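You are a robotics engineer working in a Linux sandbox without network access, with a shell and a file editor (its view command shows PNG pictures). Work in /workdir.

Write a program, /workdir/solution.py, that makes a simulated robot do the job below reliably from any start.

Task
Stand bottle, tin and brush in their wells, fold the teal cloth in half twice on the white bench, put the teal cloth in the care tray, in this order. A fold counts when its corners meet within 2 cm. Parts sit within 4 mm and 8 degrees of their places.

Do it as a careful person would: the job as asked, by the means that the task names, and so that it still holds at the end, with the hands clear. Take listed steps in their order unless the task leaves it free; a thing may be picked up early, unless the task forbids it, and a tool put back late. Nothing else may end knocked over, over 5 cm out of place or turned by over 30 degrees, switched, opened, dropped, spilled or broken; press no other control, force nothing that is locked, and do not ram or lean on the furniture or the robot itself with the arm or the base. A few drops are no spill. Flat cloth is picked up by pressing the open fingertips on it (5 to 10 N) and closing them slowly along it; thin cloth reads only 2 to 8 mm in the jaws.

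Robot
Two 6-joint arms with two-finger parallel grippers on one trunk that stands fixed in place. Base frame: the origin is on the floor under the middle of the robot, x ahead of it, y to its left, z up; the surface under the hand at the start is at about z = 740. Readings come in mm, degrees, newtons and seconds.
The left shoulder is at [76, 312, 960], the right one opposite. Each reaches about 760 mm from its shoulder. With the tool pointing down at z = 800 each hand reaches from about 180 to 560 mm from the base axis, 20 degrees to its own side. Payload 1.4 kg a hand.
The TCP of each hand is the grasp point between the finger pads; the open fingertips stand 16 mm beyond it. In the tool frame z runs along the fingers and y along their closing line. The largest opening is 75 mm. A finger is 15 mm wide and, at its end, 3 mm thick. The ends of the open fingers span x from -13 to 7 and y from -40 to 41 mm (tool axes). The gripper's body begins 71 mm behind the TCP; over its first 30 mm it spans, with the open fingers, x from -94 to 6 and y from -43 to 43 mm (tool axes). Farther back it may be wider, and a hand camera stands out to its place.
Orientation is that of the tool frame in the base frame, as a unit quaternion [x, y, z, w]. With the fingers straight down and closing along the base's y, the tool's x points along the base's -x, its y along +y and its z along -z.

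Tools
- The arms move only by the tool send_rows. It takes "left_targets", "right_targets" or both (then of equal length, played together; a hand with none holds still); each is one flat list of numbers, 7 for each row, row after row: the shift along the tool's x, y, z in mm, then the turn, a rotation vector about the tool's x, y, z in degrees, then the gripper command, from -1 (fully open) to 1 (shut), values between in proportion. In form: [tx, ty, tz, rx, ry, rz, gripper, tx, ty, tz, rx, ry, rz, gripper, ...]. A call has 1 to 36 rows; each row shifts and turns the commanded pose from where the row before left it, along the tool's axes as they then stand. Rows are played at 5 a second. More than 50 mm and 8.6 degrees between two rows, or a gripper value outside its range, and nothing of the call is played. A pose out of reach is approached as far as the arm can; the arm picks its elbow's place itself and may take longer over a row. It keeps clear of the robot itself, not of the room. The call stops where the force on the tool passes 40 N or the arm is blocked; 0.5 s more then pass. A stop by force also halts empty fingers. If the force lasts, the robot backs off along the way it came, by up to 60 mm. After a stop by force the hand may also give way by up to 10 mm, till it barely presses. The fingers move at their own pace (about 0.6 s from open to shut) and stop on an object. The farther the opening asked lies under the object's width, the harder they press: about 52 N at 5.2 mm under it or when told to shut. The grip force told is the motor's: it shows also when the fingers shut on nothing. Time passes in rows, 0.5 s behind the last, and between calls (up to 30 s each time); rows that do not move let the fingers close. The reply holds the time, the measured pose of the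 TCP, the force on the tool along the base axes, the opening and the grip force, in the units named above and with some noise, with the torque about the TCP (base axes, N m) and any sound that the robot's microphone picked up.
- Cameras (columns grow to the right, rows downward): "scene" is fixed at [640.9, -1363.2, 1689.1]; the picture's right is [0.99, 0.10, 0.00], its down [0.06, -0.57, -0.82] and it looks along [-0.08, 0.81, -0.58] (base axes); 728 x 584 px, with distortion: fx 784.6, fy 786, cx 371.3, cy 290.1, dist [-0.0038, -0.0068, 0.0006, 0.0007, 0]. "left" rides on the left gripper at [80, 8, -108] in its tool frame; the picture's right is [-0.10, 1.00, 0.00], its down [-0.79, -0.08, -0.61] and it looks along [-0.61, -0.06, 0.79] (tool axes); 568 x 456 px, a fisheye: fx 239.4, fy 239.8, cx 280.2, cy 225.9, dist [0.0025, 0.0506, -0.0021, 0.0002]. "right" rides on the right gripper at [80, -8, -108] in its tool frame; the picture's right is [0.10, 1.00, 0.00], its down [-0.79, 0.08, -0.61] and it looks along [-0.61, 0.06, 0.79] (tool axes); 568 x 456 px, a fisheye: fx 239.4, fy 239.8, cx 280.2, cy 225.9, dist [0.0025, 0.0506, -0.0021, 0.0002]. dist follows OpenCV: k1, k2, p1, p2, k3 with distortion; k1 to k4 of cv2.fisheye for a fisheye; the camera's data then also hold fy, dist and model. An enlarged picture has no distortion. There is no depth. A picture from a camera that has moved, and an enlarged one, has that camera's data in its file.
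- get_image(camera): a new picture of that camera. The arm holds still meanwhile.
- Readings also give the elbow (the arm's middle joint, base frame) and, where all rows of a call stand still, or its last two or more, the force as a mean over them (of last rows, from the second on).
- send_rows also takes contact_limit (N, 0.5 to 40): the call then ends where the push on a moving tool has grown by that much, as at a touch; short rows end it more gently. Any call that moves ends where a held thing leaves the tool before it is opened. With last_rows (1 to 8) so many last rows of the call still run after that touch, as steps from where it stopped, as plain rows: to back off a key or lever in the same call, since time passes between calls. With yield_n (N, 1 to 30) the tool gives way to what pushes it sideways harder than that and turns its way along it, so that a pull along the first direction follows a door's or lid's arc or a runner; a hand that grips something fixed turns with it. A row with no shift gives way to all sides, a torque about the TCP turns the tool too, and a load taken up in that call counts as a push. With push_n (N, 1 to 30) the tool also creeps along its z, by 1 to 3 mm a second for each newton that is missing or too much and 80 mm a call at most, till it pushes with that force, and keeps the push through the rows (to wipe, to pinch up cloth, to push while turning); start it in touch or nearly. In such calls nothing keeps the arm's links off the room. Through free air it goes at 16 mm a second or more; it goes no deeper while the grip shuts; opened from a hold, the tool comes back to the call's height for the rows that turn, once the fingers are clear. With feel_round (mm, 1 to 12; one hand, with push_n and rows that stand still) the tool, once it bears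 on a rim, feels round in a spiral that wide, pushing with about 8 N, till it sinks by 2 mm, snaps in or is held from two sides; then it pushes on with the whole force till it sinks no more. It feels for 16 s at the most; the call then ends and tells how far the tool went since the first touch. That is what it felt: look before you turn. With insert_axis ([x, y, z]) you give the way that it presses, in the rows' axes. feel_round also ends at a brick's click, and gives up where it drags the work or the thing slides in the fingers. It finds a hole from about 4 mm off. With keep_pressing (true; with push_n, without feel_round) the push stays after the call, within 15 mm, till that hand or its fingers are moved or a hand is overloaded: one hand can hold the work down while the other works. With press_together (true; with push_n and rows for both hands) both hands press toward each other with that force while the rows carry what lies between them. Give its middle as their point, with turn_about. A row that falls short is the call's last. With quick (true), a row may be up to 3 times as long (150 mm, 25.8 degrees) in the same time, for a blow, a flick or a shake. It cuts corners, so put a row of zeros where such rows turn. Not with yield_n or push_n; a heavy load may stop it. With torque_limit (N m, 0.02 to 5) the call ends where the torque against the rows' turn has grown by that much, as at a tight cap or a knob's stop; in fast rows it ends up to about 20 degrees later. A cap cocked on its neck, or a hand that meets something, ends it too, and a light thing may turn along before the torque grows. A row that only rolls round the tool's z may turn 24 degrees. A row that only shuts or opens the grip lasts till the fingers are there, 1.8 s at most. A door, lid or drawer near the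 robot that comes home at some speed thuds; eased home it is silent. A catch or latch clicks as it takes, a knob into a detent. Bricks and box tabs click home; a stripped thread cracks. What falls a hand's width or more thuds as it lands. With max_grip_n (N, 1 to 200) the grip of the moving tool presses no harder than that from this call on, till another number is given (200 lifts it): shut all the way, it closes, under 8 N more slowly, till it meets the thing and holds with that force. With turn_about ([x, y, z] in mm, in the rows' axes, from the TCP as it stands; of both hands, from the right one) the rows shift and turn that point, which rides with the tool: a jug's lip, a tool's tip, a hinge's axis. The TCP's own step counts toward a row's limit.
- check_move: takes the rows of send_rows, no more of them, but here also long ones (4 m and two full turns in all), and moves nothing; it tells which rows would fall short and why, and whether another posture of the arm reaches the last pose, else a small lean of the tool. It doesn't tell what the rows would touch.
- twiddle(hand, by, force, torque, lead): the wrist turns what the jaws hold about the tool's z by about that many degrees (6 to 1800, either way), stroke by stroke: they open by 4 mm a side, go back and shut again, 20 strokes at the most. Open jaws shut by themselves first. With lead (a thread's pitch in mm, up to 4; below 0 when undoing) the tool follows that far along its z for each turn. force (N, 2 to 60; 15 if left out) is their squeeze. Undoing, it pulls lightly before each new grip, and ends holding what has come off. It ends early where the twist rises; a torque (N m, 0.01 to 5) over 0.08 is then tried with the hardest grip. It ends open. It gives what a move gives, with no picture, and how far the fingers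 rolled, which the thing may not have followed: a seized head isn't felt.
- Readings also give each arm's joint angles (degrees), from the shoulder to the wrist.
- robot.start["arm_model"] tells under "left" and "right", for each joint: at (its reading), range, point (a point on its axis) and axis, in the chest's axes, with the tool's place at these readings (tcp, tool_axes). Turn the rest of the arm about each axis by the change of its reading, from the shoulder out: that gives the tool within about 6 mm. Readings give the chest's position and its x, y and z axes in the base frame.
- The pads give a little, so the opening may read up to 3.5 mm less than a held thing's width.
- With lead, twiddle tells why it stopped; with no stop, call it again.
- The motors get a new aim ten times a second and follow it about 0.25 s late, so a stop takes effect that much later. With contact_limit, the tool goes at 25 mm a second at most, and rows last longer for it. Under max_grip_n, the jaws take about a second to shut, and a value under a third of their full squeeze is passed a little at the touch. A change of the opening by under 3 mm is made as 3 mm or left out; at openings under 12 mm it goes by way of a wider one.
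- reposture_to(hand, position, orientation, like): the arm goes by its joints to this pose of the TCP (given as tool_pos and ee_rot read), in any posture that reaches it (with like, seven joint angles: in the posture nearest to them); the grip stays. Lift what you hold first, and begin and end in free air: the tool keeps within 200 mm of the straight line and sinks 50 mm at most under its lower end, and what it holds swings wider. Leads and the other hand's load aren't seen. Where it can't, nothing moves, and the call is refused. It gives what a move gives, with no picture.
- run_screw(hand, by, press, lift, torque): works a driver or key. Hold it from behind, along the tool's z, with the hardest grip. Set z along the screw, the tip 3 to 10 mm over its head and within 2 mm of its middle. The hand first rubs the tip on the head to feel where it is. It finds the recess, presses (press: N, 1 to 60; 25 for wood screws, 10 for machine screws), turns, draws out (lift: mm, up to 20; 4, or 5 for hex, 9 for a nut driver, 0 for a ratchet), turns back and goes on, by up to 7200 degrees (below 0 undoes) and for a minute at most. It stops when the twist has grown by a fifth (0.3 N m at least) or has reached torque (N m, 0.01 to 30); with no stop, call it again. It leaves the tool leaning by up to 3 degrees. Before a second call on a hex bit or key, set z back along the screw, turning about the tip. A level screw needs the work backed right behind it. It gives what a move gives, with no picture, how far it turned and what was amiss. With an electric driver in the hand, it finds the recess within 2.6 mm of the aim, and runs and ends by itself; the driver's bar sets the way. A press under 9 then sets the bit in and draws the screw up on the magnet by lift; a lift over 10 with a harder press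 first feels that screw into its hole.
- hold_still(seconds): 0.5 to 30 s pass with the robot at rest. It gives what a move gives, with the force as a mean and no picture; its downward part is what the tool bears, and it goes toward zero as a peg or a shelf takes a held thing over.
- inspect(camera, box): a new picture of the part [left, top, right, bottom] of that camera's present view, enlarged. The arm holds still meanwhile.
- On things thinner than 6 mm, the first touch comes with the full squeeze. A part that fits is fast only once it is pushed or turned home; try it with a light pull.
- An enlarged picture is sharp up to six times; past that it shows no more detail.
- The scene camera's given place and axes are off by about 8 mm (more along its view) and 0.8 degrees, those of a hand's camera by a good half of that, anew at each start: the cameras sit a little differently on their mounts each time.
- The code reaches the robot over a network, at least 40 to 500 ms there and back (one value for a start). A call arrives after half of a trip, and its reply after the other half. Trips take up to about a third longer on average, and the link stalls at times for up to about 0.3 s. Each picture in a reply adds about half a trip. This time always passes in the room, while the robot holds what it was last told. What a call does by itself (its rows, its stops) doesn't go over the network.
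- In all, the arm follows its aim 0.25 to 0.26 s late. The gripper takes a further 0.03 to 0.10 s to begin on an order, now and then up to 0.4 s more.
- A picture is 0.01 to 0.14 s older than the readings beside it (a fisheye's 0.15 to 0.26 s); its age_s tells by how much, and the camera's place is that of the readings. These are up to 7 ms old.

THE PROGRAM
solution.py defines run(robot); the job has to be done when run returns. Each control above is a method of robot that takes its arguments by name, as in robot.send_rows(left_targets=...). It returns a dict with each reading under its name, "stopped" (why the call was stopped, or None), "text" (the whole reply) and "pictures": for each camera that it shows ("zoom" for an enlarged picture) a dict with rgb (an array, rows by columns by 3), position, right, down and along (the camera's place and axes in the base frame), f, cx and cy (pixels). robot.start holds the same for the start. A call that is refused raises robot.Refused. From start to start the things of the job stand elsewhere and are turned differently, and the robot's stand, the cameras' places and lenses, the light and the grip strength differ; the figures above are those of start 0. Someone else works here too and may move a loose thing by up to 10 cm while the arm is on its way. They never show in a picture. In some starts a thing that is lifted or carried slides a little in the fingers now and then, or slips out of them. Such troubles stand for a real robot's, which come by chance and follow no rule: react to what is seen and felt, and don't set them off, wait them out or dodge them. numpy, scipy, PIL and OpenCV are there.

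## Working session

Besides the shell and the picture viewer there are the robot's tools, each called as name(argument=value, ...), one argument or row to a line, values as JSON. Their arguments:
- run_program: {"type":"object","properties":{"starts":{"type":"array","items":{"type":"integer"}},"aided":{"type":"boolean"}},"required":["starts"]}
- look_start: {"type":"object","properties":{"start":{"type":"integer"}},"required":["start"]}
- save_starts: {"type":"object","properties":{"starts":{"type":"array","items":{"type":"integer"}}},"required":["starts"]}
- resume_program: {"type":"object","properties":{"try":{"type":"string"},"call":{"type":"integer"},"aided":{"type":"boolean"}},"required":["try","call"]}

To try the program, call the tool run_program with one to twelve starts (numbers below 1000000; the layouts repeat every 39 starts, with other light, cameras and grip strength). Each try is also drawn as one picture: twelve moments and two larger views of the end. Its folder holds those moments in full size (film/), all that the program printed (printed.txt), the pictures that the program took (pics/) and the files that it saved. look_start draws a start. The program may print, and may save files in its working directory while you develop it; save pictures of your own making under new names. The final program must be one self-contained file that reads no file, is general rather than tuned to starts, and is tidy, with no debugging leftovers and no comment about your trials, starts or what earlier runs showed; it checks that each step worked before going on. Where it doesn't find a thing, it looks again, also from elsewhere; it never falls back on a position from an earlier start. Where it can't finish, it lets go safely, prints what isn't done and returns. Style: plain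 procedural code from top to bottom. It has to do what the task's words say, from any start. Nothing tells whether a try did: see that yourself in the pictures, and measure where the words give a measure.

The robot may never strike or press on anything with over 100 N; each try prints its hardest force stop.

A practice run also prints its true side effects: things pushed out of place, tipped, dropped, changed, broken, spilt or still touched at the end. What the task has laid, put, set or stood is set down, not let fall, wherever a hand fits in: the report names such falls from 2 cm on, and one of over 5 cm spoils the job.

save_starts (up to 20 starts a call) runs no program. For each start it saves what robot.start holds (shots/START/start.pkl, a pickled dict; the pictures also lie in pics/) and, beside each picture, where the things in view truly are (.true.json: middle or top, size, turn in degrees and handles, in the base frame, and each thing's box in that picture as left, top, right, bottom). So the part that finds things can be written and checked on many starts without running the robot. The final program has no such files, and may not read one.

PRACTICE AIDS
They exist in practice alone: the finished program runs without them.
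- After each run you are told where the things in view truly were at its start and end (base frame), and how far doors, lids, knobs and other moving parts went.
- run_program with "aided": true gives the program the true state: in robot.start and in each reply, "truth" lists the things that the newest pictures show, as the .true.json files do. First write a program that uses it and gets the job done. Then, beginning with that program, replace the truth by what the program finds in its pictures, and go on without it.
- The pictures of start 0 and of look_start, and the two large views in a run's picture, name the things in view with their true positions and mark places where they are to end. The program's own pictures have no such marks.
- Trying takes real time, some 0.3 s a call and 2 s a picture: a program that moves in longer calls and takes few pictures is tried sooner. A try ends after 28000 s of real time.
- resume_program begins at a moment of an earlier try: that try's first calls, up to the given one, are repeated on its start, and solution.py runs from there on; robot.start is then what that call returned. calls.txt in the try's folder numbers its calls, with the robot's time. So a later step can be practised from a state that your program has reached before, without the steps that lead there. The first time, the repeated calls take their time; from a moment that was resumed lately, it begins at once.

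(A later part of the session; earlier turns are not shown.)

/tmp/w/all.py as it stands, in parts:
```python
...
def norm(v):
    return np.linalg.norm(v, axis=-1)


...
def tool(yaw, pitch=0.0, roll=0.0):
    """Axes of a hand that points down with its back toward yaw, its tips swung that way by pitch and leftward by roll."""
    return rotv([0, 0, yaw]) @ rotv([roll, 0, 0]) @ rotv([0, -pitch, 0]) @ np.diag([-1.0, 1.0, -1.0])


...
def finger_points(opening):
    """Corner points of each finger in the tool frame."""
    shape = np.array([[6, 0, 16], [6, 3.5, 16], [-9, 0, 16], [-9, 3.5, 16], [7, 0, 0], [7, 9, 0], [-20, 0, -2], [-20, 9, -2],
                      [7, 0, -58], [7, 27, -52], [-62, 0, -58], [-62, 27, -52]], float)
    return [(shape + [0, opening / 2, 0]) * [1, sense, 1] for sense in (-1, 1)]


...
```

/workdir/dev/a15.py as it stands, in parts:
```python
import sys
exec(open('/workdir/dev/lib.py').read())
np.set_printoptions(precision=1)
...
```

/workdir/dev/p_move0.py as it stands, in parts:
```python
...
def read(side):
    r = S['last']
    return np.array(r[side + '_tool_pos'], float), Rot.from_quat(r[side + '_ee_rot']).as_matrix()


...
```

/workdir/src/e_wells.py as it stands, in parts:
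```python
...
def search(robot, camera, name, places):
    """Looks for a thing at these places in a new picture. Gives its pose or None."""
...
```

```bash
cd /workdir && cat src/e_wells.py src/f_cloth.py src/y_dev.py
```

```text
# ---------------------------------------------------------------- standing the things in their wells

# How far a thing may be from where it is thought to be: on a level top, anyhow, and in the fingers.
ON_LEVEL = np.array([6, 6, 1.5, 1.5, 1.5, 8])
ANYHOW = np.array([10, 10, 8, 10, 10, 10])
IN_HAND = np.array([5, 1, 5, 1.5, 8, 1.5])
WIDE = (12, 7, 4, 2, 1)


def zoom_on(robot, camera, points, margin):
    return close_up(robot, camera, np.concatenate([points + margin * d for d in np.r_[np.eye(3), -np.eye(3)]]))


def refit(robot, camera, name, pose):
    """The pose of a thing that lies free near pose, fitted in an enlarged picture; None where it is not there."""
    cam = zoom_on(robot, camera, points_at(name, pose), 14.0)
    sunk = WELLS[name][2] if norm(pose[0] - well_of(name)[0]) < 10 else -1.0
    found, agree = fit_thing(cam, name, pose, ON_LEVEL, reaches=WIDE[1:], sunk=sunk)
    if agree < 0.75:
        other, better = fit_thing(cam, name, pose, ANYHOW, reaches=WIDE, sunk=sunk)
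        if better > max(agree + 0.15, 0.7):
            found, agree = other, better
    log_fit('free', name, found, [agree])  #DEV
    return found if agree > 0.55 else None


def search(robot, camera, name, places):
    """Looks for a thing at these places in a new picture. Gives its pose or None."""
    cam = picture(robot, camera)
    for toppled in (False, True) if name == 'bottle' else (False,):
        left = places
        for _ in range(3):
            guess, score = spot_thing(cam, name, left, toppled)
            log('spot', name, camera, toppled, None if guess is None else guess[0], score)  #DEV
            if score < 0.55:
                break
            found = refit(robot, camera, name, guess)
            if found:
                return found
            left = left[norm(left - at(middle_of(name, guess), BENCH)) > 30]
    return None


def find_thing(robot, name):
    """Looks for a thing all over the bench, with the scene camera and then from the hands. Gives whether it found it."""
    views = [('scene', None)] + [(s, leaned(s, (at(arm_base(s) + r * along(a * SIGN[s]), BENCH + 205), tool(a * SIGN[s] + turn))))
                                 for s in SIDES for r, a, turn in ((260, 0, 0), (400, 10, 0), (400, -25, 40), (300, -50, 0))]
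    for camera, pose in views:
        park(robot, [s for s in SIDES if s != camera])
        if pose:
            travel(robot, {camera: pose})
            wait(robot, [camera])
        found = search(robot, camera, name, bench_points((480, 720), 3.0))
        if found:
            S['things'][name] = found
            return True
    S['things'].pop(name, None)
    return False


def look_again(robot, side, name):
    """Looks from a hand for a thing at or round its last place. Gives whether it found it."""
    pose = S['things'][name]
    picture(robot, side)
    found = refit(robot, side, name, pose) or search(robot, side, name, level_grid(at(pose[0], BENCH), (140, 140), 2.5).reshape(-1, 3))
    S['things'][name] = found or pose
    return found is not None


def shift_with(grip, name, old, new):
    """The hand's pose after a thing has turned out to lie at new instead of old."""
    axes = long_axis(name, old), long_axis(name, new)
    turn = rotv([0, 0, 0 if axes[0] is None or axes[1] is None else wrap(heading(axes[1]) - heading(axes[0]), 180)])
    return middle_of(name, new) + turn @ (grip[0] - middle_of(name, old)), turn @ grip[1]


def holds(side):
    return width(side) > 8 and squeeze(side) > 15


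def seen_in_hand(robot, side, name, held):
    """The pose of a held thing in the hand, which it may have slid or turned in."""
    hand = where(side)
    pose, pads = onto(hand, held), hand[0] + 8 * hand[1][:, 2]
    cam = zoom_on(robot, side, points_at(name, pose), 8.0)
    fits = [fit_thing(cam, name, pose, IN_HAND, hand[1], pads)]
    if fits[0][1] < 0.7:
        drops = range(0, 70, 10) if name == 'bottle' else (0, 8)
        cam = zoom_on(robot, side, np.r_[points_at(name, pose), points_at(name, raised(pose, -drops[-1]))], 18.0)
        guesses = [shifted(raised(pose, -drop), np.array([0, 0, 0, 0, turn, 0.0]), hand[1], pads) for drop in drops for turn in (0, -14, 14)]
        fits += [fit_thing(cam, name, guess, 2 * IN_HAND, hand[1], pads, WIDE) for guess in guesses]
    pose, agree = max(fits, key=lambda f: f[1])
    log_fit('held', name, pose, [fits[0][1], agree], within(held, within(hand, pose)))  #DEV
    return within(hand, pose) if agree > 0.5 else held


def back_off(robot, side, name):
    take_up([side], 0.5)
    move(robot, {side: leaned(side, backed(where(side), BACK_OFF[name]), 0.0, 12)}, step=12)


def pick(robot, side, name, grip):
    """Takes hold of a thing, looking at it on the way there. Gives its pose in the hand, or None."""
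    planned, aim = S['things'][name], grip
    set_grip(robot, [side], 75)
    for stage in ('over', 'before', 'at'):
        before = backed(aim, BACK_OFF[name])
        if stage == 'at':
            found = not any(correct(robot, {side: backed(aim, by)}, step=12.0) for by in (14.0, 1.0))
            found = found and refit(robot, side, name, S['things'][name])
            S['things'][name] = found or S['things'][name]
        else:
            go_to(robot, {side: over(side, before) if stage == 'over' else before})
            wait(robot, [side])
            found = look_again(robot, side, name) or stage == 'over'
        last, aim = aim, shift_with(grip, name, planned, S['things'][name])
        if not found or row_count(last, aim, 12.0, 8.0) > 1 or upright(planned) != upright(S['things'][name]):
            return back_off(robot, side, name) if stage == 'at' else None
    settle(robot, {side: aim}, 1.3, 2)
    held = within(where(side), found)
    set_grip(robot, [side], 0)
    if not holds(side):
        wait(robot, [side], 2)
    if not holds(side) or abs(width(side) - THICKNESS[name]) > 7:
        set_grip(robot, [side], 75, 2)
        return back_off(robot, side, name)
    return held[0] - [0, middle_of(name, held)[1], 0], held[1]


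def sag_of(side):
    return max((S['aim'][side][0] - reading(side)[0])[2], 0.0)


def hoist(robot, side, name, held):
    """Lifts a held thing just clear of the bench, or of the tray where that is under it. Gives the hand's pose there."""
    points = points_at(name, onto(where(side), held))
    at_tray = outside(points, standing(at(S['tray'], BENCH), S['tray'][2]), (*TRAY_HALF, 12, 0, 999)).min() < 12
    pose = raised(where(side), max(BENCH + (36 if at_tray else 19) - points[:, 2].min(), 0.0))
    for _ in range(3):
        if where(side)[0][2] < pose[0][2] - 4 and holds(side):
            move(robot, {side: leaned(side, raised(pose, sag_of(side)), 1.0, 24)}, step=8)
    return pose


def bring(robot, side, name, held, goal, lift):
    """Carries a held thing to lift over goal. Gives its pose in the hand, or None where it is lost, and whether it got there."""
    for _ in range(4):
        start = hoist(robot, side, name, held)
        if not holds(side):
            break
        held = seen_in_hand(robot, side, name, held)
        if points_at(name, onto(where(side), held))[:, 2].min() < BENCH + 9:
            continue
        value, _, pose = best_place(side, name, goal, held, lift)
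        if value < -8 and goal[1] is not None:
            break
        end = raised(pose, lift)
        if not move(robot, {side: carry_way(side, name, held, start, end, sag_of(side))}, step=22):
            correct(robot, {side: leaned(side, end, 3.0, 10)})
        if not holds(side):
            break
        picture(robot, side)
        held = seen_in_hand(robot, side, name, held)
        if norm(onto(where(side), held)[0] - goal[0] - lift * UP) < 16:
            return held, True
    if not holds(side):
        S['things'][name] = standing(at(onto(where(side), held)[0], BENCH), heading(onto(where(side), held)[1][:, 0]))
    return held if holds(side) else None, False


def lower(robot, side, pose, heights):
    """Lets a loaded hand down onto pose by steps, righting it on the way. Gives how far over pose it came to rest."""
    for height in heights:
        correct(robot, {side: raised(pose, height)}, step=6.0)
    nudge(robot, {side: -(where(side)[0][2] - pose[0][2] + 3) * UP}, step=3.5)
    return where(side)[0][2] - pose[0][2]


def release(robot, side, name):
    """Lets what the thing stands on bear the load, opens and draws back."""
    here, there = S['aim'][side], raised(reading(side), -1.5)
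    rows = straight(here, there, 1 + int(row_count(here, there, 5.0, 2.0)))
    play(robot, {side: [(*pose, S['grip'][side]) for pose in rows]})
    set_grip(robot, [side], THICKNESS[name] + 14, 2)
    back_off(robot, side, name)


def set_down(robot, side, name, held, goal):
    """Stands a held thing at a free place, or straight under the hand where it can't get there. Gives whether it stands."""
    held, there = bring(robot, side, name, held, goal, 19)
    if held:
        pose = best_place(side, name, goal, held, 19)[2]
        if not there:
            pose = raised(where(side), BENCH - points_at(name, onto(where(side), held))[:, 2].min())
        lower(robot, side, pose, (10, 4))
        foot, axes = onto(where(side), held)
        S['things'][name] = standing(at(foot, CLOTH_LEVEL), heading(axes[:, 0]))
        release(robot, side, name)
    return held is not None


def offset_from(cam, place, pose):
    """How far pose lies beside place, once it is slid along the line of sight to the level of place."""
    line = pose[0] - cam['position']
    return pose[0] - place[0] - line * (pose[0][2] - place[0][2]) / line[2]


def seen_well(robot, side, name, held, guess, span):
    """The pose of the well under a held thing with the picture that shows it; None where it is not there."""
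    cam = zoom_on(robot, side, np.r_[around(guess, 36, 20), points_at(name, (guess, well_of(name)[1]))[::3]], 9.0)
    well, agree = fit_well(cam, name, covers(cam, name, onto(where(side), held)), guess, span)
    log_fit('well', name, well, [agree], within(well_of(name), well))  #DEV
    return (standing(well[0], heading(well[1][:, 0])) if agree > 0.6 else None), cam


def nearest_place(side, name, goal, held, lift):
    return min(places_for(side, name, goal, held), key=lambda option: row_count(where(side), raised(option[1], lift), 10.0, 1.0))


def centre_brush(robot, side, held, well):
    """Slides the brush, whose bristles have play in their well, to the middle of it."""
    for _ in range(3):
        held = seen_in_hand(robot, side, 'brush', held)
        seen, cam = seen_well(robot, side, 'brush', held, well[0], 3.0)
        if not seen or not holds(side):
            break
        off = offset_from(cam, nearest_place(side, 'brush', seen, held, 0)[0], onto(where(side), held))
        log('centre', off)  #DEV
        if not 1.3 < norm(off) < 9:
            break
        settle(robot, {side: (where(side)[0] - off + 0.5 * UP, where(side)[1])}, 0.7, 3)


def seat(robot, name, held):
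    """Stands the thing in the right hand in its well, else on the cloth. Gives whether it has set it down."""
    side, depth = 'right', WELLS[name][2] - 4
    for attempt in range(4):
        held, there = bring(robot, side, name, held, well_of(name), 34)
        well = seen_well(robot, side, name, held, well_of(name)[0], 9.0)[0] if there else None
        if not well:
            break
        pose = nearest_place(side, name, well, held, 34)[1]
        pose = pose[0] + min(attempt, 1) * 1.5 * along(120 * attempt), pose[1]
        short = lower(robot, side, pose, (26, depth + 5, depth + 1.5))
        if 3 < short < depth - 4:
            nudge(robot, {side: -8 * UP}, step=2.0)
        log('short', short, where(side)[0] - pose[0])  #DEV
        if holds(side) and short < depth - 4:
            if name == 'brush':
                centre_brush(robot, side, held, well)
            release(robot, side, name)
            S['things'][name] = well
            if look_again(robot, side, name):
                off = offset_from(S[side + '_view'], well, S['things'][name])
                log('seated?', off, S['things'][name][0][2] - well[0][2], vec_of(within(well, S['things'][name])[1]))  #DEV
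                if norm(off) < 7 and S['things'][name][1][2, 2] > np.cos(np.radians(6)):
                    S['things'][name] = well_of(name)
                    S['seated'].append(name)
            return True
    return held is not None and set_down(robot, side, name, held, handover_spots()[0])


def stand_in_well(robot, name):
    """Takes a thing to its well, by way of the cloth where the right hand can't do it alone. Gives whether it is there."""
    known = handed = False
    for _ in range(12):
        if not known and not find_thing(robot, name):
            break
        side = 'right'
        value, grip, goal = best_grip(side, name, [well_of(name)], 34)
        if value < (-8 if handed else 2):
            options = [(*best_grip(s, name, handover_spots(), 19), s) for s in SIDES]
            value, grip, goal, side = max(options, key=lambda option: option[0])
        log('PLAN', name, side, value, S['things'][name][0], goal[0])  #DEV
        if value < -12:
            break
        park(robot, [s for s in SIDES if s != side])
        planned = S['things'][name]
        held = pick(robot, side, name, grip)
        if not held:
            known, handed = norm(S['things'][name][0] - planned[0]) > 5, False
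            continue
        known = handed = seat(robot, name, held) if goal[1] is not None else set_down(robot, side, name, held, goal)
        if name in S['seated']:
            return True
        if not known:
            set_grip(robot, [side], 75)
            go_to(robot, {side: over(side, where(side))})
            known = look_again(robot, side, name)
        if goal[1] is not None:
            find_tray(robot)
    return False


# ---------------------------------------------------------------- handling the cloth

def tips_at(side, point, yaw, tilt=0.0, room=3.0):
    """The pose with the fingers' ends at point and their closing line across yaw, leaning about that line as the reach asks."""
    for pitch in sorted(range(-40, 51, 2), key=abs):
        R = tool(yaw, pitch, tilt)
        end = np.array([5.5 if pitch > 0 else -8.0 if pitch < 0 else -1.0, 0.0, 16.0])
        pose = point - R @ end, R
        if room_at(side, pose) >= room:
            return pose
    return None


def squeeze(side):
    return S['last'][side + '_grasp_force']


def has_cloth(side):
    return width(side) > 0.6 and squeeze(side) > 20


def pinch(robot, poses, inward, opening=44.0, push=9.0, follow=1.0):
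    """Presses the fingertips on the cloth's edge and closes them along it, the inner one staying where it pins the layers."""
    sides = list(poses)
    set_grip(robot, sides, opening)
    move(robot, {s: raised(poses[s], 4) for s in sides}, step=15)
    settle(robot, {s: raised(poses[s], 4) for s in sides}, 0.7, 3)
    wait(robot, sides, 7, push_n=push)
    log('pressed', [(np.round(where(s)[0] - poses[s][0], 1), np.round(vec_of(poses[s][1].T @ where(s)[1]), 1)) for s in sides])  #DEV
    gaps = [*np.linspace(opening, 12, int((opening - 12) / 3.3) + 1)[1:], 0.0]
    play(robot, {s: [(S['aim'][s][0] + inward[s] * (follow * (opening - max(gap, 3)) / 2 + 0.15 * k), S['aim'][s][1], grip_for(gap))
                     for k, gap in enumerate(gaps, 1)] for s in sides}, push_n=push)
    for _ in range(3):
        if all(squeeze(s) > 30 and width(s) < 12 for s in sides):
            break
        set_grip(robot, sides, 0, 1, push_n=push)


def edge_near(cam, guess, inward, half=14.0):
    """The point of the cloth's outline across from guess, or None."""
    rim, ok = cloth_rim(cam)
    d = rim[ok] - guess
    across, deep = d @ np.cross(UP, inward), d @ inward
    near = (np.abs(across) < half) & (np.abs(deep) < 45) & (np.cross(UP, rim_tangents(rim)[ok]) @ inward > 0.8)
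    return at(guess + inward * np.median(deep[near]), CLOTH_LEVEL) if near.sum() >= 4 else None


def corner_near(cam, guess, toward, within=60.0):
    """The cloth's corner near guess as a picture shows it, or None."""
    rim, ok = cloth_rim(cam)
    near = norm(rim - guess) < within
    if near.sum() < 20:
        return None
    first = np.argmin(near) if not near.all() else 0
    rim, ok, near = (np.roll(a, -first, 0) for a in (rim, ok, near))
    corner, seen = rim_corner(rim[near], ok[near], toward)
    return corner if seen else None


def fingertips(side):
    p, R = where(side)
    return p + 16 * R[:, 2], R


def carry(robot, tracks, step=16.0):
    """Takes the fingertips through their poses, the hands leaning no more than their reach asks."""
    rows = {s: [] for s in tracks}
    here = {s: true_pose(s, S['aim'][s]) for s in tracks}
    here = {s: (p + 16 * R[:, 2], R) for s, (p, R) in here.items()}
    for there in zip(*tracks.values()):
        there = dict(zip(tracks, there))
        n = max(1, int(np.ceil(max(row_count(here[s], there[s], step, 4.0) for s in tracks))))
        for s in tracks:
            rows[s] += straight(here[s], there[s], n)
        here = there
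    goals = {}
    for s, poses in rows.items():
        def leaning(p, R, lean):
            R = rotv(-along(heading(p - arm_base(s)) + 90) * lean) @ R
            return p - 16 * R[:, 2], R
        need = np.array([next((a for a in range(0, 52, 2) if room_at(s, leaning(p, R, a)) >= 3), 0) for p, R in poses])
        k = np.arange(len(need))
        need = np.max(need[None] - 2.5 * np.abs(k[:, None] - k[None]), axis=1)
        goals[s] = [leaning(p, R, a) for (p, R), a in zip(poses, need)]
    return move(robot, goals, step=45.0, turn=8.0)


# ---- dev helpers
import time, pickle
DEV = {'log': open('log.txt', 'w'), 'pics': [], 'snaps': [], 't0': time.time()}
np.set_printoptions(suppress=True, precision=1, linewidth=200)


def log(*a):
    print(*a, file=DEV['log'], flush=True)


def say(*a):
    print(*a); log(*a)


def note(reply):
    if 'left_tool_pos' in reply:
        S['last'] = reply
    if 'truth' in reply:
        DEV['truth'] = reply['truth']
    DEV['calls'] = DEV.get('calls', -1) + 1
    return reply


def log_play(paths, options):
    r = S['last']
    for s in paths:
        p, R = reading(s)
        log(f"  #{DEV['calls']} t{r['t']} {s[0]} n{len(paths[s])} p{where(s)[0]} d{p - S['aim'][s][0]} dR{vec_of(R @ S['aim'][s][1].T)} F{force(s)} w{width(s)} g{r[s + '_grasp_force']}", options or '', r['stopped'] or '')
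    extra = [l for l in r['text'].split('\n') if not l.startswith(('left_', 'right_', 'chest', 't:', 'right joints', 'left joints', 'stopped'))]
    if extra: log('     TEXT', extra)


def log_picture(name, cam):
    DEV['pics'].append((DEV['calls'], name, {k: v for k, v in cam.items() if k != 'rgb'}, {t['name'] + ('_top' if 'top' in t else ''): t for t in DEV.get('truth', [])}))
    log(f"  #{DEV['calls']} picture {name}", 'zoom' if 'model' not in cam else '')


def log_learn(cam, righted, seen):
    side = cam['side']
    if seen:
        log('  learn', side, 'before', seen[0] - cam['position'], vec_of(seen[1].T @ axes_of(cam)), 'after', seen[0] - righted['position'], vec_of(seen[1].T @ axes_of(righted)), 'tips', len(S['tips'][side]), S['errors'][side])
    else:
        log('  learn', side, 'nothing')


def truth(name, key='centre'):
    for t in DEV.get('truth', []):
        if name in t['name'] and key in t:
            return t


def snap(robot, centre, half):
    DEV['snaps'].append(close_up(robot, 'scene', around(np.array(centre, float), half))['rgb'])


def hand_snap(robot, side):
    DEV['snaps'].append(picture(robot, side)['rgb'])


def tip_snap(robot, side):
    DEV['snaps'].append(picture(robot, side, [184, 130, 384, 290])['rgb'])


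def sheet(cols=5, w=340, name='sheet.png'):
    ims = []
    for i in DEV['snaps']:
        k = min(w / i.shape[1], w * .8 / i.shape[0]); im = np.zeros((int(w * .8), w, 3), np.uint8)
        j = cv2.resize(i[:, :, ::-1], (int(i.shape[1] * k), int(i.shape[0] * k)), interpolation=cv2.INTER_AREA)
        im[:j.shape[0], :j.shape[1]] = j[:im.shape[0], :im.shape[1]]; cv2.putText(im, str(len(ims)), (4, 18), 0, .6, (0, 0, 255), 2); ims.append(im)
    while len(ims) % cols: ims.append(ims[0] * 0)
    if ims: cv2.imwrite(name, np.vstack([np.hstack(ims[i:i + cols]) for i in range(0, len(ims), cols)]))


def true_corners(tag='', out=None):
    t = truth('cloth')
    if not t: return None
    c = np.array(t['own_corners'])
    (out or log)(tag, 'CLOTH', c.astype(int).tolist(), 'top', t['top_z'], 'open', t['lies_open'], 'd03 %.0f d12 %.0f d01 %.0f d23 %.0f d02 %.0f d13 %.0f' % tuple(norm(c[i] - c[j]) for i, j in ((0, 3), (1, 2), (0, 1), (2, 3), (0, 2), (1, 3))))
    return c


def plain_state():
    return {k: v for k, v in S.items() if k != 'last'}


def finish_dev():
    sheet()
    pickle.dump({'pics': DEV['pics'], 'S': plain_state()}, open('dev.pkl', 'wb'))
    log('real time', time.time() - DEV['t0'])


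NAMES = {'bottle': 'polish bottle', 'tin': 'wax tin', 'brush': 'upholstery brush'}


def log_fit(kind, name, pose, agree, change=None):
    t = truth(NAMES[name]) if kind != 'well' else None
    mid = pose[0] + pose[1][:, 2] * BLOCKS[name][-1][4] / 2
    DEV['pics'][-1][2]['tag'] = (kind, name, pose)
    log('  FIT', kind, name, np.round(agree, 2).tolist(), 'foot', pose[0], 'tilt', np.degrees(pose[1][:2, 2]), '' if change is None else f'change {change[0]} {vec_of(change[1])}',
        '' if not t else f"true {t['centre']} tilt {t['tilt']} err {mid - t['centre']}")
```

```bash
cd /workdir && cat dev/m_common.py dev/m7h.py dev/m7.py dev/m6h.py dev/m11.py dev/m10.py dev/lib.py
```

```text
def dev_setup(robot):
    begin(robot)
    picture(robot, 'scene')
    park(robot, SIDES, bench_points())
    assert survey(robot)
    c = np.array(truth('cloth')['own_corners'])[:, :2]; m = S['corners'][:, :2]
    a = c - c.mean(0); b = m - m.mean(0)
    ang = np.degrees(np.arctan2(np.sum(a[:, 0] * b[:, 1] - a[:, 1] * b[:, 0]), np.sum(a * b)))
    S['T'] = (rotv([0, 0, ang]), at(c.mean(0), 0), at(m.mean(0), 0))
    for s in SIDES:
        calibrate(robot, s)
        park(robot, [s], bench_points())


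def mine(p):
    R, a, b = S['T']
    return (np.asarray(p, float) - a) @ R.T + b


def tc(tag='', out=None):
    t = truth('cloth')
    c = mine(t['own_corners'])
    (out or log)(tag, 'CLOTH', c.astype(int).tolist(), 'top', t['top_z'], 'open', t['lies_open'], 'd03 %.0f d12 %.0f d01 %.0f d23 %.0f d02 %.0f d13 %.0f' % tuple(norm(c[i] - c[j]) for i, j in ((0, 3), (1, 2), (0, 1), (2, 3), (0, 2), (1, 3))))
    return c


def start_no():
    import os, re
    m = re.search(r'start(\d+)', os.getcwd())
    return int(m.group(1)) if m else -1


def grab(robot, edges, w, push, tilt, out=4.0, first=False, look=True):
    """edges: side -> (point, inward, yaw)"""
    def pose_of(s, p):
        _, inward, yaw = edges[s]
        return tips_at(s, at(p, CLOTH_LEVEL) + inward * (w / 2 - out), yaw, tilt * np.sign(along(yaw + 90) @ inward))
    poses = {s: pose_of(s, e[0]) for s, e in edges.items()}
    travel(robot, {s: ([leaned(s, (at(poses[s][0], 930), poses[s][1]))] if first else []) + [leaned(s, raised(poses[s], 45))] for s in edges})
    for s, e in edges.items():
        p = edge_near(picture(robot, s), e[0], e[1], 9)
        log('edge seen', None if p is None else p - e[0])
        if p is not None: poses[s] = pose_of(s, p)
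    pinch(robot, poses, {s: e[1] for s, e in edges.items()}, w, push)
    for s in edges: S.setdefault('bite', {})[s] = (where(s)[0] - poses[s][0]) @ edges[s][1] + w / 2 - out
    log('widths', [width(s) for s in edges], 'bite', S['bite'])
    return poses


def lift_off(robot, sides, by=32):
    nudge(robot, {s: by * UP for s in sides}, step=8); take_up(sides)



def fold1(robot, w=40, pat=True):
    picture(robot, 'scene')
    c = tc('start')
    tray = S['tray']
    X = max(470, min(tray[0] - 145, c[:2, 0].min()) + 175)
    yc = max(tray[1] + 111 + 172 + 50, c[:, 1].mean())
    base = heading(c[3] + c[2] - c[0] - c[1])
    grab(robot, {s: (c[k] + along(base - SIGN[s] * 90) * 10, along(base), base - SIGN[s] * 90) for s, k in (('left', 0), ('right', 1))}, w, 9, 1.5, first=True)
    lift_off(robot, SIDES)
    log('w1', [width(s) for s in SIDES])
    tips = {s: fingertips(s)[0] for s in SIDES}
    half = norm(tips['left'] - tips['right']) / 2 - 1
    up = {s: tool(-SIGN[s] * 90) for s in SIDES}
    x0 = (tips['left'][0] + tips['right'][0]) / 2
    carry(robot, {s: [(np.array([(x0 + X - 250) / 2, yc + SIGN[s] * half, BENCH + 80]), up[s]), (np.array([X - 250, yc + SIGN[s] * half, BENCH + 120]), up[s])] for s in SIDES})
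    picture(robot, 'scene')
    c = tc('dragged'); log('X', X, 'yc', yc)
    u = np.cross(unit(c[3] - c[2]), UP); u[2] = 0; base = heading(u)
    mid = (c[2] + c[3]) / 2
    b = w - 3
    carry(robot, {s: [(at(mid + u * (a - b) + along(base + 90) * SIGN[s] * half, BENCH + h), tool(base - SIGN[s] * 90)) for a, h in ((-155, 136), (-85, 104), (-29, 52), (-4, 16), (0, 7))] for s in SIDES})
    at_release = {s: fingertips(s)[0] for s in SIDES}
    set_grip(robot, SIDES, 24)
    carry(robot, {s: [(at(at_release[s] + u * (b + 5), BENCH + 9), fingertips(s)[1])] for s in SIDES}, 6)
    if pat:
        wait(robot, SIDES, 5, push_n=2)
    nudge(robot, {s: 70 * UP for s in SIDES}, step=12); take_up(SIDES)
    travel(robot, {'left': park_pose('left', bench_points())})
    picture(robot, 'right')
    c = tc('fold1'); log('rel', c[0] - at_release['left'], c[1] - at_release['right'])
    return c


def fold2(robot, c, across=86, w=46, sweep='straight', path='high', crease=False, hend=11):
    s = 'right'; tray = S['tray']
    v = unit(at(c[3] - c[2], 0)); base = heading(v); n = along(base + 90)
    if crease:
        pose = tips_at(s, at(c[2] + n * 168 + v * 24, BENCH + 3), base - 90)
        travel(robot, {s: raised(pose, 45)}); set_grip(robot, [s], 30)
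        move(robot, {s: raised(pose, 6)}); wait(robot, [s], 8, push_n=8); lift_off(robot, [s], 50)
    p = at(c[2] + n * across, CLOTH_LEVEL)
    grab(robot, {s: (p, v, base - 90)}, w, 10, 2.5)
    lift_off(robot, [s])
    log('w2', width(s))
    Y = max(tray[1] + 111 + 215, min(150, c[3][1]))
    tip = fingertips(s)[0]
    R = tool(base - 90)
    if path == 'high':
        carry(robot, {s: [(np.array([tip[0], (tip[1] + Y - 250) / 2, BENCH + 80]), R), (np.array([tip[0], Y - 250, BENCH + 120]), R)]})
        pts = ((-155, 136), (-85, 104), (-29, 52), (-4, hend + 8), (0, hend))
    else:
        carry(robot, {s: [(np.array([tip[0], Y - 290, BENCH + 45]), R), (np.array([tip[0], Y - 260, BENCH + 70]), R)]})
        pts = ((-155, 80), (-85, 65), (-29, 40), (-4, hend + 8), (0, hend))
    picture(robot, s)
    c = tc('dragged2')
    mid = (c[0] + c[3]) / 2 + n * (across - 0)
    b = w - 10
    carry(robot, {s: [(at(mid + v * (a - b), BENCH + h), R) for a, h in pts]})
    snap(robot, mid - v * 86, 130)
    tc('down2'); rel, R = fingertips(s)
    set_grip(robot, [s], 24)
    z = BENCH + 12
    if sweep == 'diag':
        carry(robot, {s: [(at(rel + v * 20, z), R), (at(rel + v * (b + 10) + n * 75, z), R)]}, 6)
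    else:
        carry(robot, {s: [(at(rel + v * (b + 8), z), R)]}, 6)
    if sweep == 'twice':
        a = rel - v * 50 + n * 5
        carry(robot, {s: [(at(rel + v * (b + 8), z + 45), R), (at(a, z + 45), R), (at(a, z - 1), R), (at(rel + v * (b + 10) + n * 80, z - 1), R)]}, 8)
    carry(robot, {s: [(at(fingertips(s)[0], z + 50), R)]})
    if sweep != 'none':
        a = at(mid - n * (across - 14) - v * 22, BENCH + 12)
        carry(robot, {s: [(raised((a, R), 45)), (a, R)]}); wait(robot, [s], 5, push_n=2); lift_off(robot, [s], 70)
    park(robot, [s], bench_points())
    snap(robot, mid - v * 86, 120)
    c = tc('fold2'); log('rel2', c[1] - rel, c[2] - rel)
    return c, v


def run(robot):
    try:
        dev_setup(robot)
        n = start_no(); k = n // 39 % 10
        c = fold1(robot, 40)
        par = [dict(), dict(across=96, w=42), dict(across=88, w=42, sweep='diag'), dict(across=88, w=42, sweep='twice'), dict(crease=True),
               dict(across=92, w=36, sweep='diag'), dict(path='low'), dict(across=92, w=40, path='low', sweep='diag'), dict(across=90, w=42, hend=30), dict(across=100, w=36, crease=True)][k]
        log('PAR', par)
        c, v = fold2(robot, c, **par)
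    finally:
        finish_dev()


def carry(robot, tracks, axes, step=18):
    goals = {}
    for s, pts in tracks.items():
        R0, R1 = axes[s]
        v = vec_of(R0.T @ R1)
        goals[s] = []
        for k, p in enumerate(pts):
            R = R0 @ rotv(v * min(1, (k + 1) / max(1, len(pts) - 2)))
            R = leaned(s, (p + 16 * UP, R))[1]
            R = leaned(s, (p - 16 * R[:, 2], R))[1]
            goals[s].append((p - 16 * R[:, 2], R))
    return move(robot, goals, step=step)




def grab(robot, edges, w, push, tilt, out=4.0, first=False, look=True):
    """edges: side -> (point, inward, yaw)"""
    def pose_of(s, p):
        _, inward, yaw = edges[s]
        return tips_at(s, at(p, CLOTH_LEVEL) + inward * (w / 2 - out), yaw, tilt * np.sign(along(yaw + 90) @ inward))
    poses = {s: pose_of(s, e[0]) for s, e in edges.items()}
    travel(robot, {s: ([leaned(s, (at(poses[s][0], 930), poses[s][1]))] if first else []) + [leaned(s, raised(poses[s], 45))] for s in edges})
    for s, e in edges.items():
        p = edge_near(picture(robot, s), e[0], e[1], 9)
        log('edge seen', None if p is None else p - e[0])
        if p is not None: poses[s] = pose_of(s, p)
    pinch(robot, poses, {s: e[1] for s, e in edges.items()}, w, push)
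    for s in edges: S.setdefault('bite', {})[s] = (where(s)[0] - poses[s][0]) @ edges[s][1] + w / 2 - out
    log('widths', [width(s) for s in edges], 'bite', S['bite'])
    return poses


def lift_off(robot, sides, by=32):
    nudge(robot, {s: by * UP for s in sides}, step=8); take_up(sides)


def fold1(robot, w=40, pat=False):
    picture(robot, 'scene')
    c = tc('start')
    tray = S['tray']
    X = max(470, min(tray[0] - 145, c[:2, 0].min()) + 175)
    yc = max(tray[1] + 111 + 172 + 50, c[:, 1].mean())
    base = heading(c[3] + c[2] - c[0] - c[1])
    grab(robot, {s: (c[k] + along(base - SIGN[s] * 90) * 10, along(base), base - SIGN[s] * 90) for s, k in (('left', 0), ('right', 1))}, w, 9, 1.5, first=True)
    lift_off(robot, SIDES)
    say('w1', [width(s) for s in SIDES])
    tips = {s: where(s)[0] + 16 * where(s)[1][:, 2] for s in SIDES}
    half = norm(tips['left'] - tips['right']) / 2 - 1
    Rs = {s: where(s)[1] for s in SIDES}
    up = {s: tool(-SIGN[s] * 90) for s in SIDES}
    x0 = (tips['left'][0] + tips['right'][0]) / 2
    carry(robot, {s: [np.array([(x0 + X - 250) / 2, yc + SIGN[s] * half, BENCH + 80]), np.array([X - 250, yc + SIGN[s] * half, BENCH + 120])] for s in SIDES}, {s: (Rs[s], up[s]) for s in SIDES})
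    picture(robot, 'scene')
    c = tc('dragged'); log('X', X, 'yc', yc)
    u = np.cross(unit(c[3] - c[2]), UP); u[2] = 0; base = heading(u)
    mid = (c[2] + c[3]) / 2
    end = {s: tool(base - SIGN[s] * 90) for s in SIDES}
    b = w - 2
    tracks = {s: [at(mid + u * (a - b) + along(base + 90) * SIGN[s] * half, BENCH + h) for a, h in ((-155, 136), (-85, 104), (-29, 52), (-4, 16), (0, 7))] for s in SIDES}
    carry(robot, tracks, {s: (up[s], end[s]) for s in SIDES})
    at_release = {s: where(s)[0] + 16 * where(s)[1][:, 2] for s in SIDES}
    set_grip(robot, SIDES, 24)
    nudge(robot, {s: u * (b + 2) + 1 * UP for s in SIDES}, step=6)
    if pat:
        nudge(robot, {s: -6 * UP for s in SIDES}, step=2); wait(robot, SIDES, 3)
    nudge(robot, {s: 60 * UP for s in SIDES}, step=12)
    travel(robot, {'left': park_pose('left', bench_points())})
    travel(robot, {'right': leaned('right', (np.array([X - 150, yc - 330, 900]), tool(0)))})
    snap(robot, [X - 86, yc, 740], 180)
    c = tc('fold1', say); log('rel', c[0] - at_release['left'], c[1] - at_release['right'])
    return c


def fold2(robot, c, across=86, w=46, push=10, tilt=2.5, roll=0):
    s = 'right'; tray = S['tray']
    for attempt in range(3):
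        v = unit(at(c[3] - c[2], 0)); base = heading(v)
        p = at(c[2] + along(base + 90) * across, CLOTH_LEVEL)
        grab(robot, {s: (p, v, base - 90)}, w, push, tilt)
        say('w2', width(s)); tip_snap(robot, s)
        if width(s) > 3.3: break
        lift_off(robot, [s], 18); set_grip(robot, [s], 30); lift_off(robot, [s], 40); picture(robot, 'scene'); c = tc('miss'); tilt += 1; w += 4
    lift_off(robot, [s])
    Y = max(tray[1] + 111 + 215, min(120, c[3][1]))
    tip = where(s)[0]
    R = tool(base - 90)
    carry(robot, {s: [np.array([tip[0], (tip[1] + Y - 250) / 2, BENCH + 80]), np.array([tip[0], Y - 250, BENCH + 120])]}, {s: (where(s)[1], R)})
    picture(robot, 'scene')
    c = tc('dragged2')
    mid = (c[0] + c[3]) / 2 + along(base + 90) * across
    b = w - 5
    R1 = tool(base - 90, 0, -roll)
    carry(robot, {s: [at(mid + v * (a - b), BENCH + h) for a, h in ((-155, 136), (-85, 104), (-29, 52), (-4, 19), (0, 11))]}, {s: (R, R1)})
    snap(robot, mid - v * 86, 130)
    tc('down2'); rel = where(s)[0] + 16 * where(s)[1][:, 2]
    set_grip(robot, [s], 24)
    nudge(robot, {s: v * (b + 2) + 1 * UP}, step=6)
    nudge(robot, {s: 70 * UP - 25 * v}, step=12)
    park(robot, [s], bench_points())
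    snap(robot, mid - v * 86, 120)
    c = tc('fold2', say); log('rel2', c[1] - rel, c[2] - rel)
    return c, v


def stow(robot, c, v, w=40, push=10, tilt=4, across=86):
    s = 'right'; base = heading(v)
    goal = in_tray(S['tray'], [-34, 0, 4])
    grab(robot, {s: (at(c.mean(0) + along(base + 90) * across - v * 172, CLOTH_LEVEL), v, base - 90)}, w, push, tilt, out=5)
    say('w3', width(s)); snap(robot, c.mean(0) + [-86, -86, 0], 130); tc('pinched')
    lift_off(robot, [s])
    R = tool(0); tip = where(s)[0]
    y = np.array([0, 1.0, 0])
    carry(robot, {s: [at(tip, BENCH + 55), np.array([goal[0], tip[1] - 30, BENCH + 70]), goal + 40 * y + 65 * UP]}, {s: (where(s)[1], R)}, step=14)
    snap(robot, goal + 100 * y, 150)
    carry(robot, {s: [goal - (92 - w + 12) * y + 50 * UP, goal - (92 - w + 12) * y + 12 * UP]}, {s: (R, R)}, step=12)
    snap(robot, goal, 130)
    tc('in')
    set_grip(robot, [s], 24)
    nudge(robot, {s: 70 * UP}, step=12)
    park(robot, [s], bench_points())
    snap(robot, goal, 130)
    c = tc('tray', say); log('goal', goal, 'mid', mine(truth('cloth')['centre']))


def run(robot):
    import re
    begin(robot); picture(robot, 'scene')
    park(robot, SIDES)
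    out = []
    s = 'left'
    for y in (0, 150, 230, 300, 400):
        for z in (757, 810, 870, 915):
            for yaw, pitch in ((0, 0), (0, 20), (0, -15), (-90, 0), (-90, 20), (70, 0), (-45, 10)):
                poses = [(np.array([370.0, y, 950]), tool(yaw, pitch))] + [(np.array([x, y, z], float), tool(yaw, pitch)) for x in range(370, 110, -8)]
                p, R = S['aim'][s]; flat = []
                for p1, R1 in poses:
                    flat += [*(R.T @ (p1 - p)), *vec_of(R.T @ R1), -1]; p, R = p1, R1
                t = robot.check_move(left_targets=[round(float(v), 4) for v in flat])['text']
                out.append((y, z, yaw, pitch, t))
    pickle.dump(out, open('probe.pkl', 'wb'))


def run(robot):
    try:
        begin(robot)
        assert get_bearings(robot)
        for name in WELLS:
            find_thing(robot, name)
        for name in WELLS:
            say(name, stand_in_well(robot, name), S['last']['t'])
        park(robot, SIDES)
        find_tray(robot)
        snap(robot, at(S['tray'], BENCH), 170)
    finally:
        finish_dev()
import glob,os,json
_cwd=os.getcwd(); os.makedirs('/tmp/w',exist_ok=True); _src=''.join(open(f).read() for f in sorted(glob.glob('/workdir/src/[a-y]_*.py'))); os.chdir('/tmp/w'); open('/tmp/w/all.py','w').write(_src); exec(compile(_src,'/tmp/w/all.py','exec')); os.chdir(_cwd)
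np.set_printoptions(suppress=True,precision=1,linewidth=200)
def load_run(d):
    D=pickle.load(open(d+'/dev.pkl','rb')); files=sorted(f for f in glob.glob(d+'/pics/*.png') if not os.path.basename(f).startswith('000'))
    out=[]
    for (n,name,cam,tr),f in zip(D['pics'],files):
        cam=dict(cam); cam['rgb']=cv2.imread(f)[:,:,::-1].copy(); cam['n']=n; cam['name']=name; cam['truth']=tr; cam['file']=f
        if 'model' not in cam and name!='scene' and 'white' not in cam: cam['white']=white_of([c for c in out if c['name']==name and 'model' in c][-1])
        out.append(cam)
    return out,D['S']
def show(ims,cols=3,w=500,name='/workdir/dev/last.png'):
    DEV['snaps']=ims; sheet(cols,w,name)
def dots(im,uv,col=(255,0,0),r=1.0):
    for u,v in np.asarray(uv).reshape(-1,2):
        if abs(u)<1e4 and abs(v)<1e4: cv2.circle(im,(int(u*16),int(v*16)),int(r*16),col,-1,16,4)
    return im
```

```bash
cd /workdir && cat > dev/a20.py <<'E'
exec(open('/workdir/dev/lib.py').read())
import re
out=pickle.load(open('runs/022_start1/probe.pkl','rb'))
print(out[0][4][:600])
from collections import defaultdict
T=defaultdict(dict)
for y,z,yaw,pitch,t in out:
    m=re.search(r'row (\d+)[^\n]*?: ([^\n;]*)',t)
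    if m:
        k=int(m.group(1)); why=m.group(2)
        T[(yaw,pitch)][(y,z)]=f"{370-8*(k-2)}{'B' if 'body' in why else 'o'}"
    else: T[(yaw,pitch)][(y,z)]='-'
for key,v in T.items():
    print(key)
    for z in (757,810,870,915):
        print('  z',z,[v[(y,z)] for y in (0,150,230,300,400)])
print(set(re.sub(r'[\d.]+','N',l) for o in out for l in o[4].split('\n')).__len__())
E
python3 dev/a20.py
```

```text
left hand would fall short: row 28, 29, 30, 31, 32, 33, 34 (row 28: the arm would meet the robot's body; short by 10.0 mm and 0.0 degrees; no clear posture reaches the last pose from here)
(0, 0)
  z 757 ['162B', '162B', '194B', '202B', '170B']
  z 810 ['162B', '162B', '186B', '218B', '162B']
  z 870 ['162B', '162B', '170B', '218B', '162B']
  z 915 ['-', '-', '130B', '194B', '114B']
(0, 20)
  z 757 ['298B', '298B', '298B', '298B', '298B']
  z 810 ['186B', '186B', '226B', '234B', '186B']
  z 870 ['162B', '162B', '234B', '258B', '162B']
  z 915 ['114B', '-', '186B', '242B', '138B']
(0, -15)
  z 757 ['378o', '378o', '378o', '162B', '378o']
  z 810 ['378o', '378o', '378o', '186B', '378o']
  z 870 ['378o', '378o', '378o', '186B', '378o']
  z 915 ['378o', '378o', '378o', '154B', '378o']
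(-90, 0)
  z 757 ['218B', '218B', '218B', '218B', '218B']
  z 810 ['218B', '218B', '218B', '218B', '218B']
  z 870 ['202B', '202B', '202B', '194B', '194B']
  z 915 ['-', '-', '138B', '178B', '186B']
(-90, 20)
  z 757 ['218B', '218B', '218B', '218B', '282o']
  z 810 ['218B', '218B', '218B', '218B', '282o']
  z 870 ['202B', '202B', '202B', '202B', '282o']
  z 915 ['-', '-', '170B', '186B', '282o']
(70, 0)
  z 757 ['266o', '218B', '218B', '218B', '218B']
  z 810 ['266o', '218B', '218B', '218B', '218B']
  z 870 ['266o', '194B', '194B', '194B', '194B']
  z 915 ['266o', '130o', '162B', '178B', '138B']
(-45, 10)
  z 757 ['242B', '242B', '242B', '242B', '218B']
  z 810 ['210B', '210B', '210B', '210B', '210B']
  z 870 ['194B', '194B', '194B', '194B', '194B']
  z 915 ['-', '-', '186B', '170B', '138B']
33
```

```bash
cd /workdir && cat > dev/a21.py <<'E'
exec(open('/workdir/dev/lib.py').read())
import re
out=pickle.load(open('runs/022_start1/probe.pkl','rb'))
D=[]
for y,z,yaw,pitch,t in out:
    m=re.search(r'row (\d+)[^\n]*?: ([^\n;]*)',t)
    if m and 'body' in m.group(2): D.append((y,z,yaw,pitch,370-8*(int(m.group(1))-2)+4))
def pts(open_=75):
    fingers=np.concatenate(finger_points(open_))
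    body=[[x,y,z] for x in (-94,7) for y in (-44,44) for z in (-62,-101)]
    cam=[[x,8+y,z] for x,z in ((95,-122),(72,-100),(95,-140),(60,-140)) for y in (-18,18)]
    return np.concatenate([fingers,body,cam])
def gap(P):
    d=np.stack([P[:,0]-150,P[:,2]-850],-1)
    box=norm(np.maximum(d,0))+np.minimum(d.max(-1),0)
    cyl=norm(P[:,:2]-[60,300])-55
    return box.min(),cyl.min()
for y,z,yaw,pitch,x in D:
    if y in (0,300):
        P=pts()@tool(yaw,pitch).T+[x,y,z]
        print(y,z,yaw,pitch,x,np.round(gap(P)))
E
python3 dev/a21.py
```

```text
0 757 0 0 166 [  7. 200.]
0 757 0 20 302 [ 16. 238.]
0 757 -90 0 222 [  8. 200.]
0 757 -90 20 222 [  8. 168.]
0 757 -45 10 246 [ 13. 177.]
0 810 0 0 166 [  9. 200.]
0 810 0 20 190 [ 17. 203.]
0 810 -90 0 222 [ 14. 200.]
0 810 -90 20 222 [ 10. 168.]
0 810 -45 10 214 [ 12. 162.]
0 870 0 0 166 [ 11. 200.]
0 870 0 20 166 [ 16. 194.]
0 870 -90 0 206 [ 16. 191.]
0 870 -90 20 206 [ 15. 157.]
0 870 -45 10 198 [ 17. 156.]
0 915 0 20 118 [ 48. 183.]
300 757 0 0 206 [ 7. -3.]
300 757 0 20 302 [16. 50.]
300 757 0 -15 166 [ 6. -8.]
300 757 -90 0 222 [ 8. 43.]
300 757 -90 20 222 [ 8. 45.]
300 757 70 0 222 [ 9. 45.]
300 757 -45 10 246 [13. 67.]
300 810 0 0 222 [60. 13.]
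300 810 0 20 238 [ 29. -13.]
300 810 0 -15 190 [30. 16.]
300 810 -90 0 222 [14. 43.]
300 810 -90 20 222 [10. 45.]
300 810 70 0 222 [15. 45.]
300 810 -45 10 214 [12. 44.]
300 870 0 0 222 [66. 13.]
300 870 0 20 262 [90. 11.]
300 870 0 -15 190 [31. 16.]
300 870 -90 0 198 [ 8. 19.]
300 870 -90 20 206 [15. 30.]
300 870 70 0 198 [ 8. 22.]
300 870 -45 10 198 [17. 33.]
300 915 0 0 198 [ 65. -11.]
300 915 0 20 246 [107.  -5.]
300 915 0 -15 158 [ 49. -16.]
300 915 -90 0 182 [49.  3.]
300 915 -90 20 190 [48. 15.]
300 915 70 0 182 [49.  6.]
300 915 -45 10 174 [48. 12.]
```

```bash
cd /workdir && ls runs | sed 's/_start.*//' | uniq -c | tr '\n' ';'; echo; grep -l "fold2 CLOTH" runs/*/log.txt | tail -12; for f in $(grep -l "PAR" runs/*/log.txt | tail -10); do echo $f; grep -E "PAR|fold1 CLOTH|fold2 CLOTH" $f | cut -c1-260; done
```

```text
      1 003;      1 004;      1 005;      1 006;      1 007;      3 008;      4 009;      6 010;      4 011;      6 012;      8 013;      6 014;     10 015;      1 016;      4 017;      3 018;      6 019;      8 020;      1 021;      1 022;
runs/014_start39/log.txt
runs/014_start78/log.txt
runs/015_start138/log.txt
runs/015_start177/log.txt
runs/015_start21/log.txt
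runs/015_start216/log.txt
runs/015_start255/log.txt
runs/015_start294/log.txt
runs/015_start333/log.txt
runs/015_start372/log.txt
runs/015_start60/log.txt
runs/015_start99/log.txt
runs/015_start138/log.txt
fold1 CLOTH [[484, 200, 751], [488, -135, 743], [509, -137, 741], [485, 205, 741]] top 759.0 open 0.54 d03 11 d12 21 d01 336 d23 344 d02 339 d13 341
PAR {'across': 88, 'w': 42, 'sweep': 'twice'}
fold2 CLOTH [[481, 177, 745], [474, 205, 745], [464, 177, 750], [483, 182, 741]] top 782.0 open 0.27 d03 7 d12 30 d01 29 d23 22 d02 18 d13 25
runs/015_start177/log.txt
fold1 CLOTH [[503, 183, 752], [512, -149, 743], [533, -154, 741], [511, 188, 741]] top 759.0 open 0.55 d03 14 d12 22 d01 333 d23 344 d02 340 d13 338
PAR {'crease': True}
fold2 CLOTH [[512, 186, 744], [494, 193, 758], [512, 195, 758], [518, 190, 741]] top 776.0 open 0.27 d03 8 d12 18 d01 24 d23 19 d02 17 d13 30
runs/015_start21/log.txt
fold1 CLOTH [[487, 168, 750], [485, -166, 752], [492, -171, 741], [480, 172, 741]] top 760.0 open 0.52 d03 12 d12 14 d01 335 d23 344 d02 340 d13 339
PAR {}
fold2 CLOTH [[494, 166, 742], [484, 173, 743], [485, 170, 748], [485, 169, 741]] top 782.0 open 0.27 d03 10 d12 6 d01 12 d23 7 d02 12 d13 5
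runs/015_start216/log.txt
fold1 CLOTH [[502, 148, 749], [502, -187, 752], [508, -192, 741], [498, 150, 741]] top 760.0 open 0.53 d03 9 d12 13 d01 336 d23 343 d02 341 d13 338
PAR {'across': 92, 'w': 36, 'sweep': 'diag'}
fold2 CLOTH [[461, 173, 741], [450, 179, 743], [445, 160, 752], [455, 175, 741]] top 791.0 open 0.27 d03 6 d12 22 d01 13 d23 21 d02 23 d13 7
runs/015_start255/log.txt
fold1 CLOTH [[507, 166, 751], [503, -170, 753], [508, -174, 741], [497, 169, 741]] top 759.0 open 0.53 d03 14 d12 14 d01 337 d23 344 d02 341 d13 340
PAR {'path': 'low'}
fold2 CLOTH [[513, 165, 742], [504, 168, 743], [506, 157, 747], [501, 167, 741]] top 779.0 open 0.26 d03 12 d12 12 d01 10 d23 13 d02 12 d13 4
runs/015_start294/log.txt
fold1 CLOTH [[495, 170, 751], [496, -166, 752], [501, -170, 741], [487, 173, 741]] top 760.0 open 0.54 d03 13 d12 13 d01 337 d23 343 d02 341 d13 339
PAR {'across': 92, 'w': 40, 'path': 'low', 'sweep': 'diag'}
fold2 CLOTH [[447, 201, 744], [429, 199, 745], [449, 175, 746], [436, 201, 741]] top 773.0 open 0.28 d03 11 d12 31 d01 18 d23 29 d02 26 d13 8
runs/015_start333/log.txt
fold1 CLOTH [[482, 165, 750], [479, -171, 751], [485, -174, 741], [474, 168, 741]] top 760.0 open 0.54 d03 12 d12 12 d01 337 d23 343 d02 340 d13 340
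PAR {'across': 90, 'w': 42, 'hend': 30}
fold2 CLOTH [[484, 161, 749], [426, 81, 749], [527, -23, 741], [474, 164, 741]] top 791.0 open 0.35 d03 13 d12 145 d01 99 d23 195 d02 190 d13 96
runs/015_start372/log.txt
fold1 CLOTH [[477, 170, 750], [470, -166, 753], [475, -171, 741], [471, 172, 741]] top 760.0 open 0.52 d03 11 d12 14 d01 337 d23 344 d02 342 d13 339
PAR {'across': 100, 'w': 36, 'crease': True}
fold2 CLOTH [[496, 163, 747], [450, 95, 768], [424, 75, 746], [489, 166, 741]] top 795.0 open 0.24 d03 10 d12 39 d01 84 d23 112 d02 114 d13 85
runs/015_start60/log.txt
fold1 CLOTH [[516, 186, 750], [509, -150, 752], [517, -152, 741], [511, 191, 741]] top 760.0 open 0.53 d03 11 d12 14 d01 337 d23 344 d02 339 d13 342
PAR {'across': 96, 'w': 42}
fold2 CLOTH [[521, 163, 742], [513, 174, 742], [518, 167, 744], [514, 167, 741]] top 779.0 open 0.27 d03 8 d12 9 d01 14 d23 5 d02 5 d13 7
runs/015_start99/log.txt
fold1 CLOTH [[511, 178, 749], [504, -156, 752], [511, -159, 741], [503, 184, 741]] top 759.0 open 0.52 d03 13 d12 13 d01 335 d23 344 d02 338 d13 341
PAR {'across': 88, 'w': 42, 'sweep': 'diag'}
fold2 CLOTH [[458, 195, 742], [452, 203, 742], [457, 196, 747], [448, 198, 741]] top 785.0 open 0.27 d03 10 d12 10 d01 10 d23 11 d02 5 d13 6
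```

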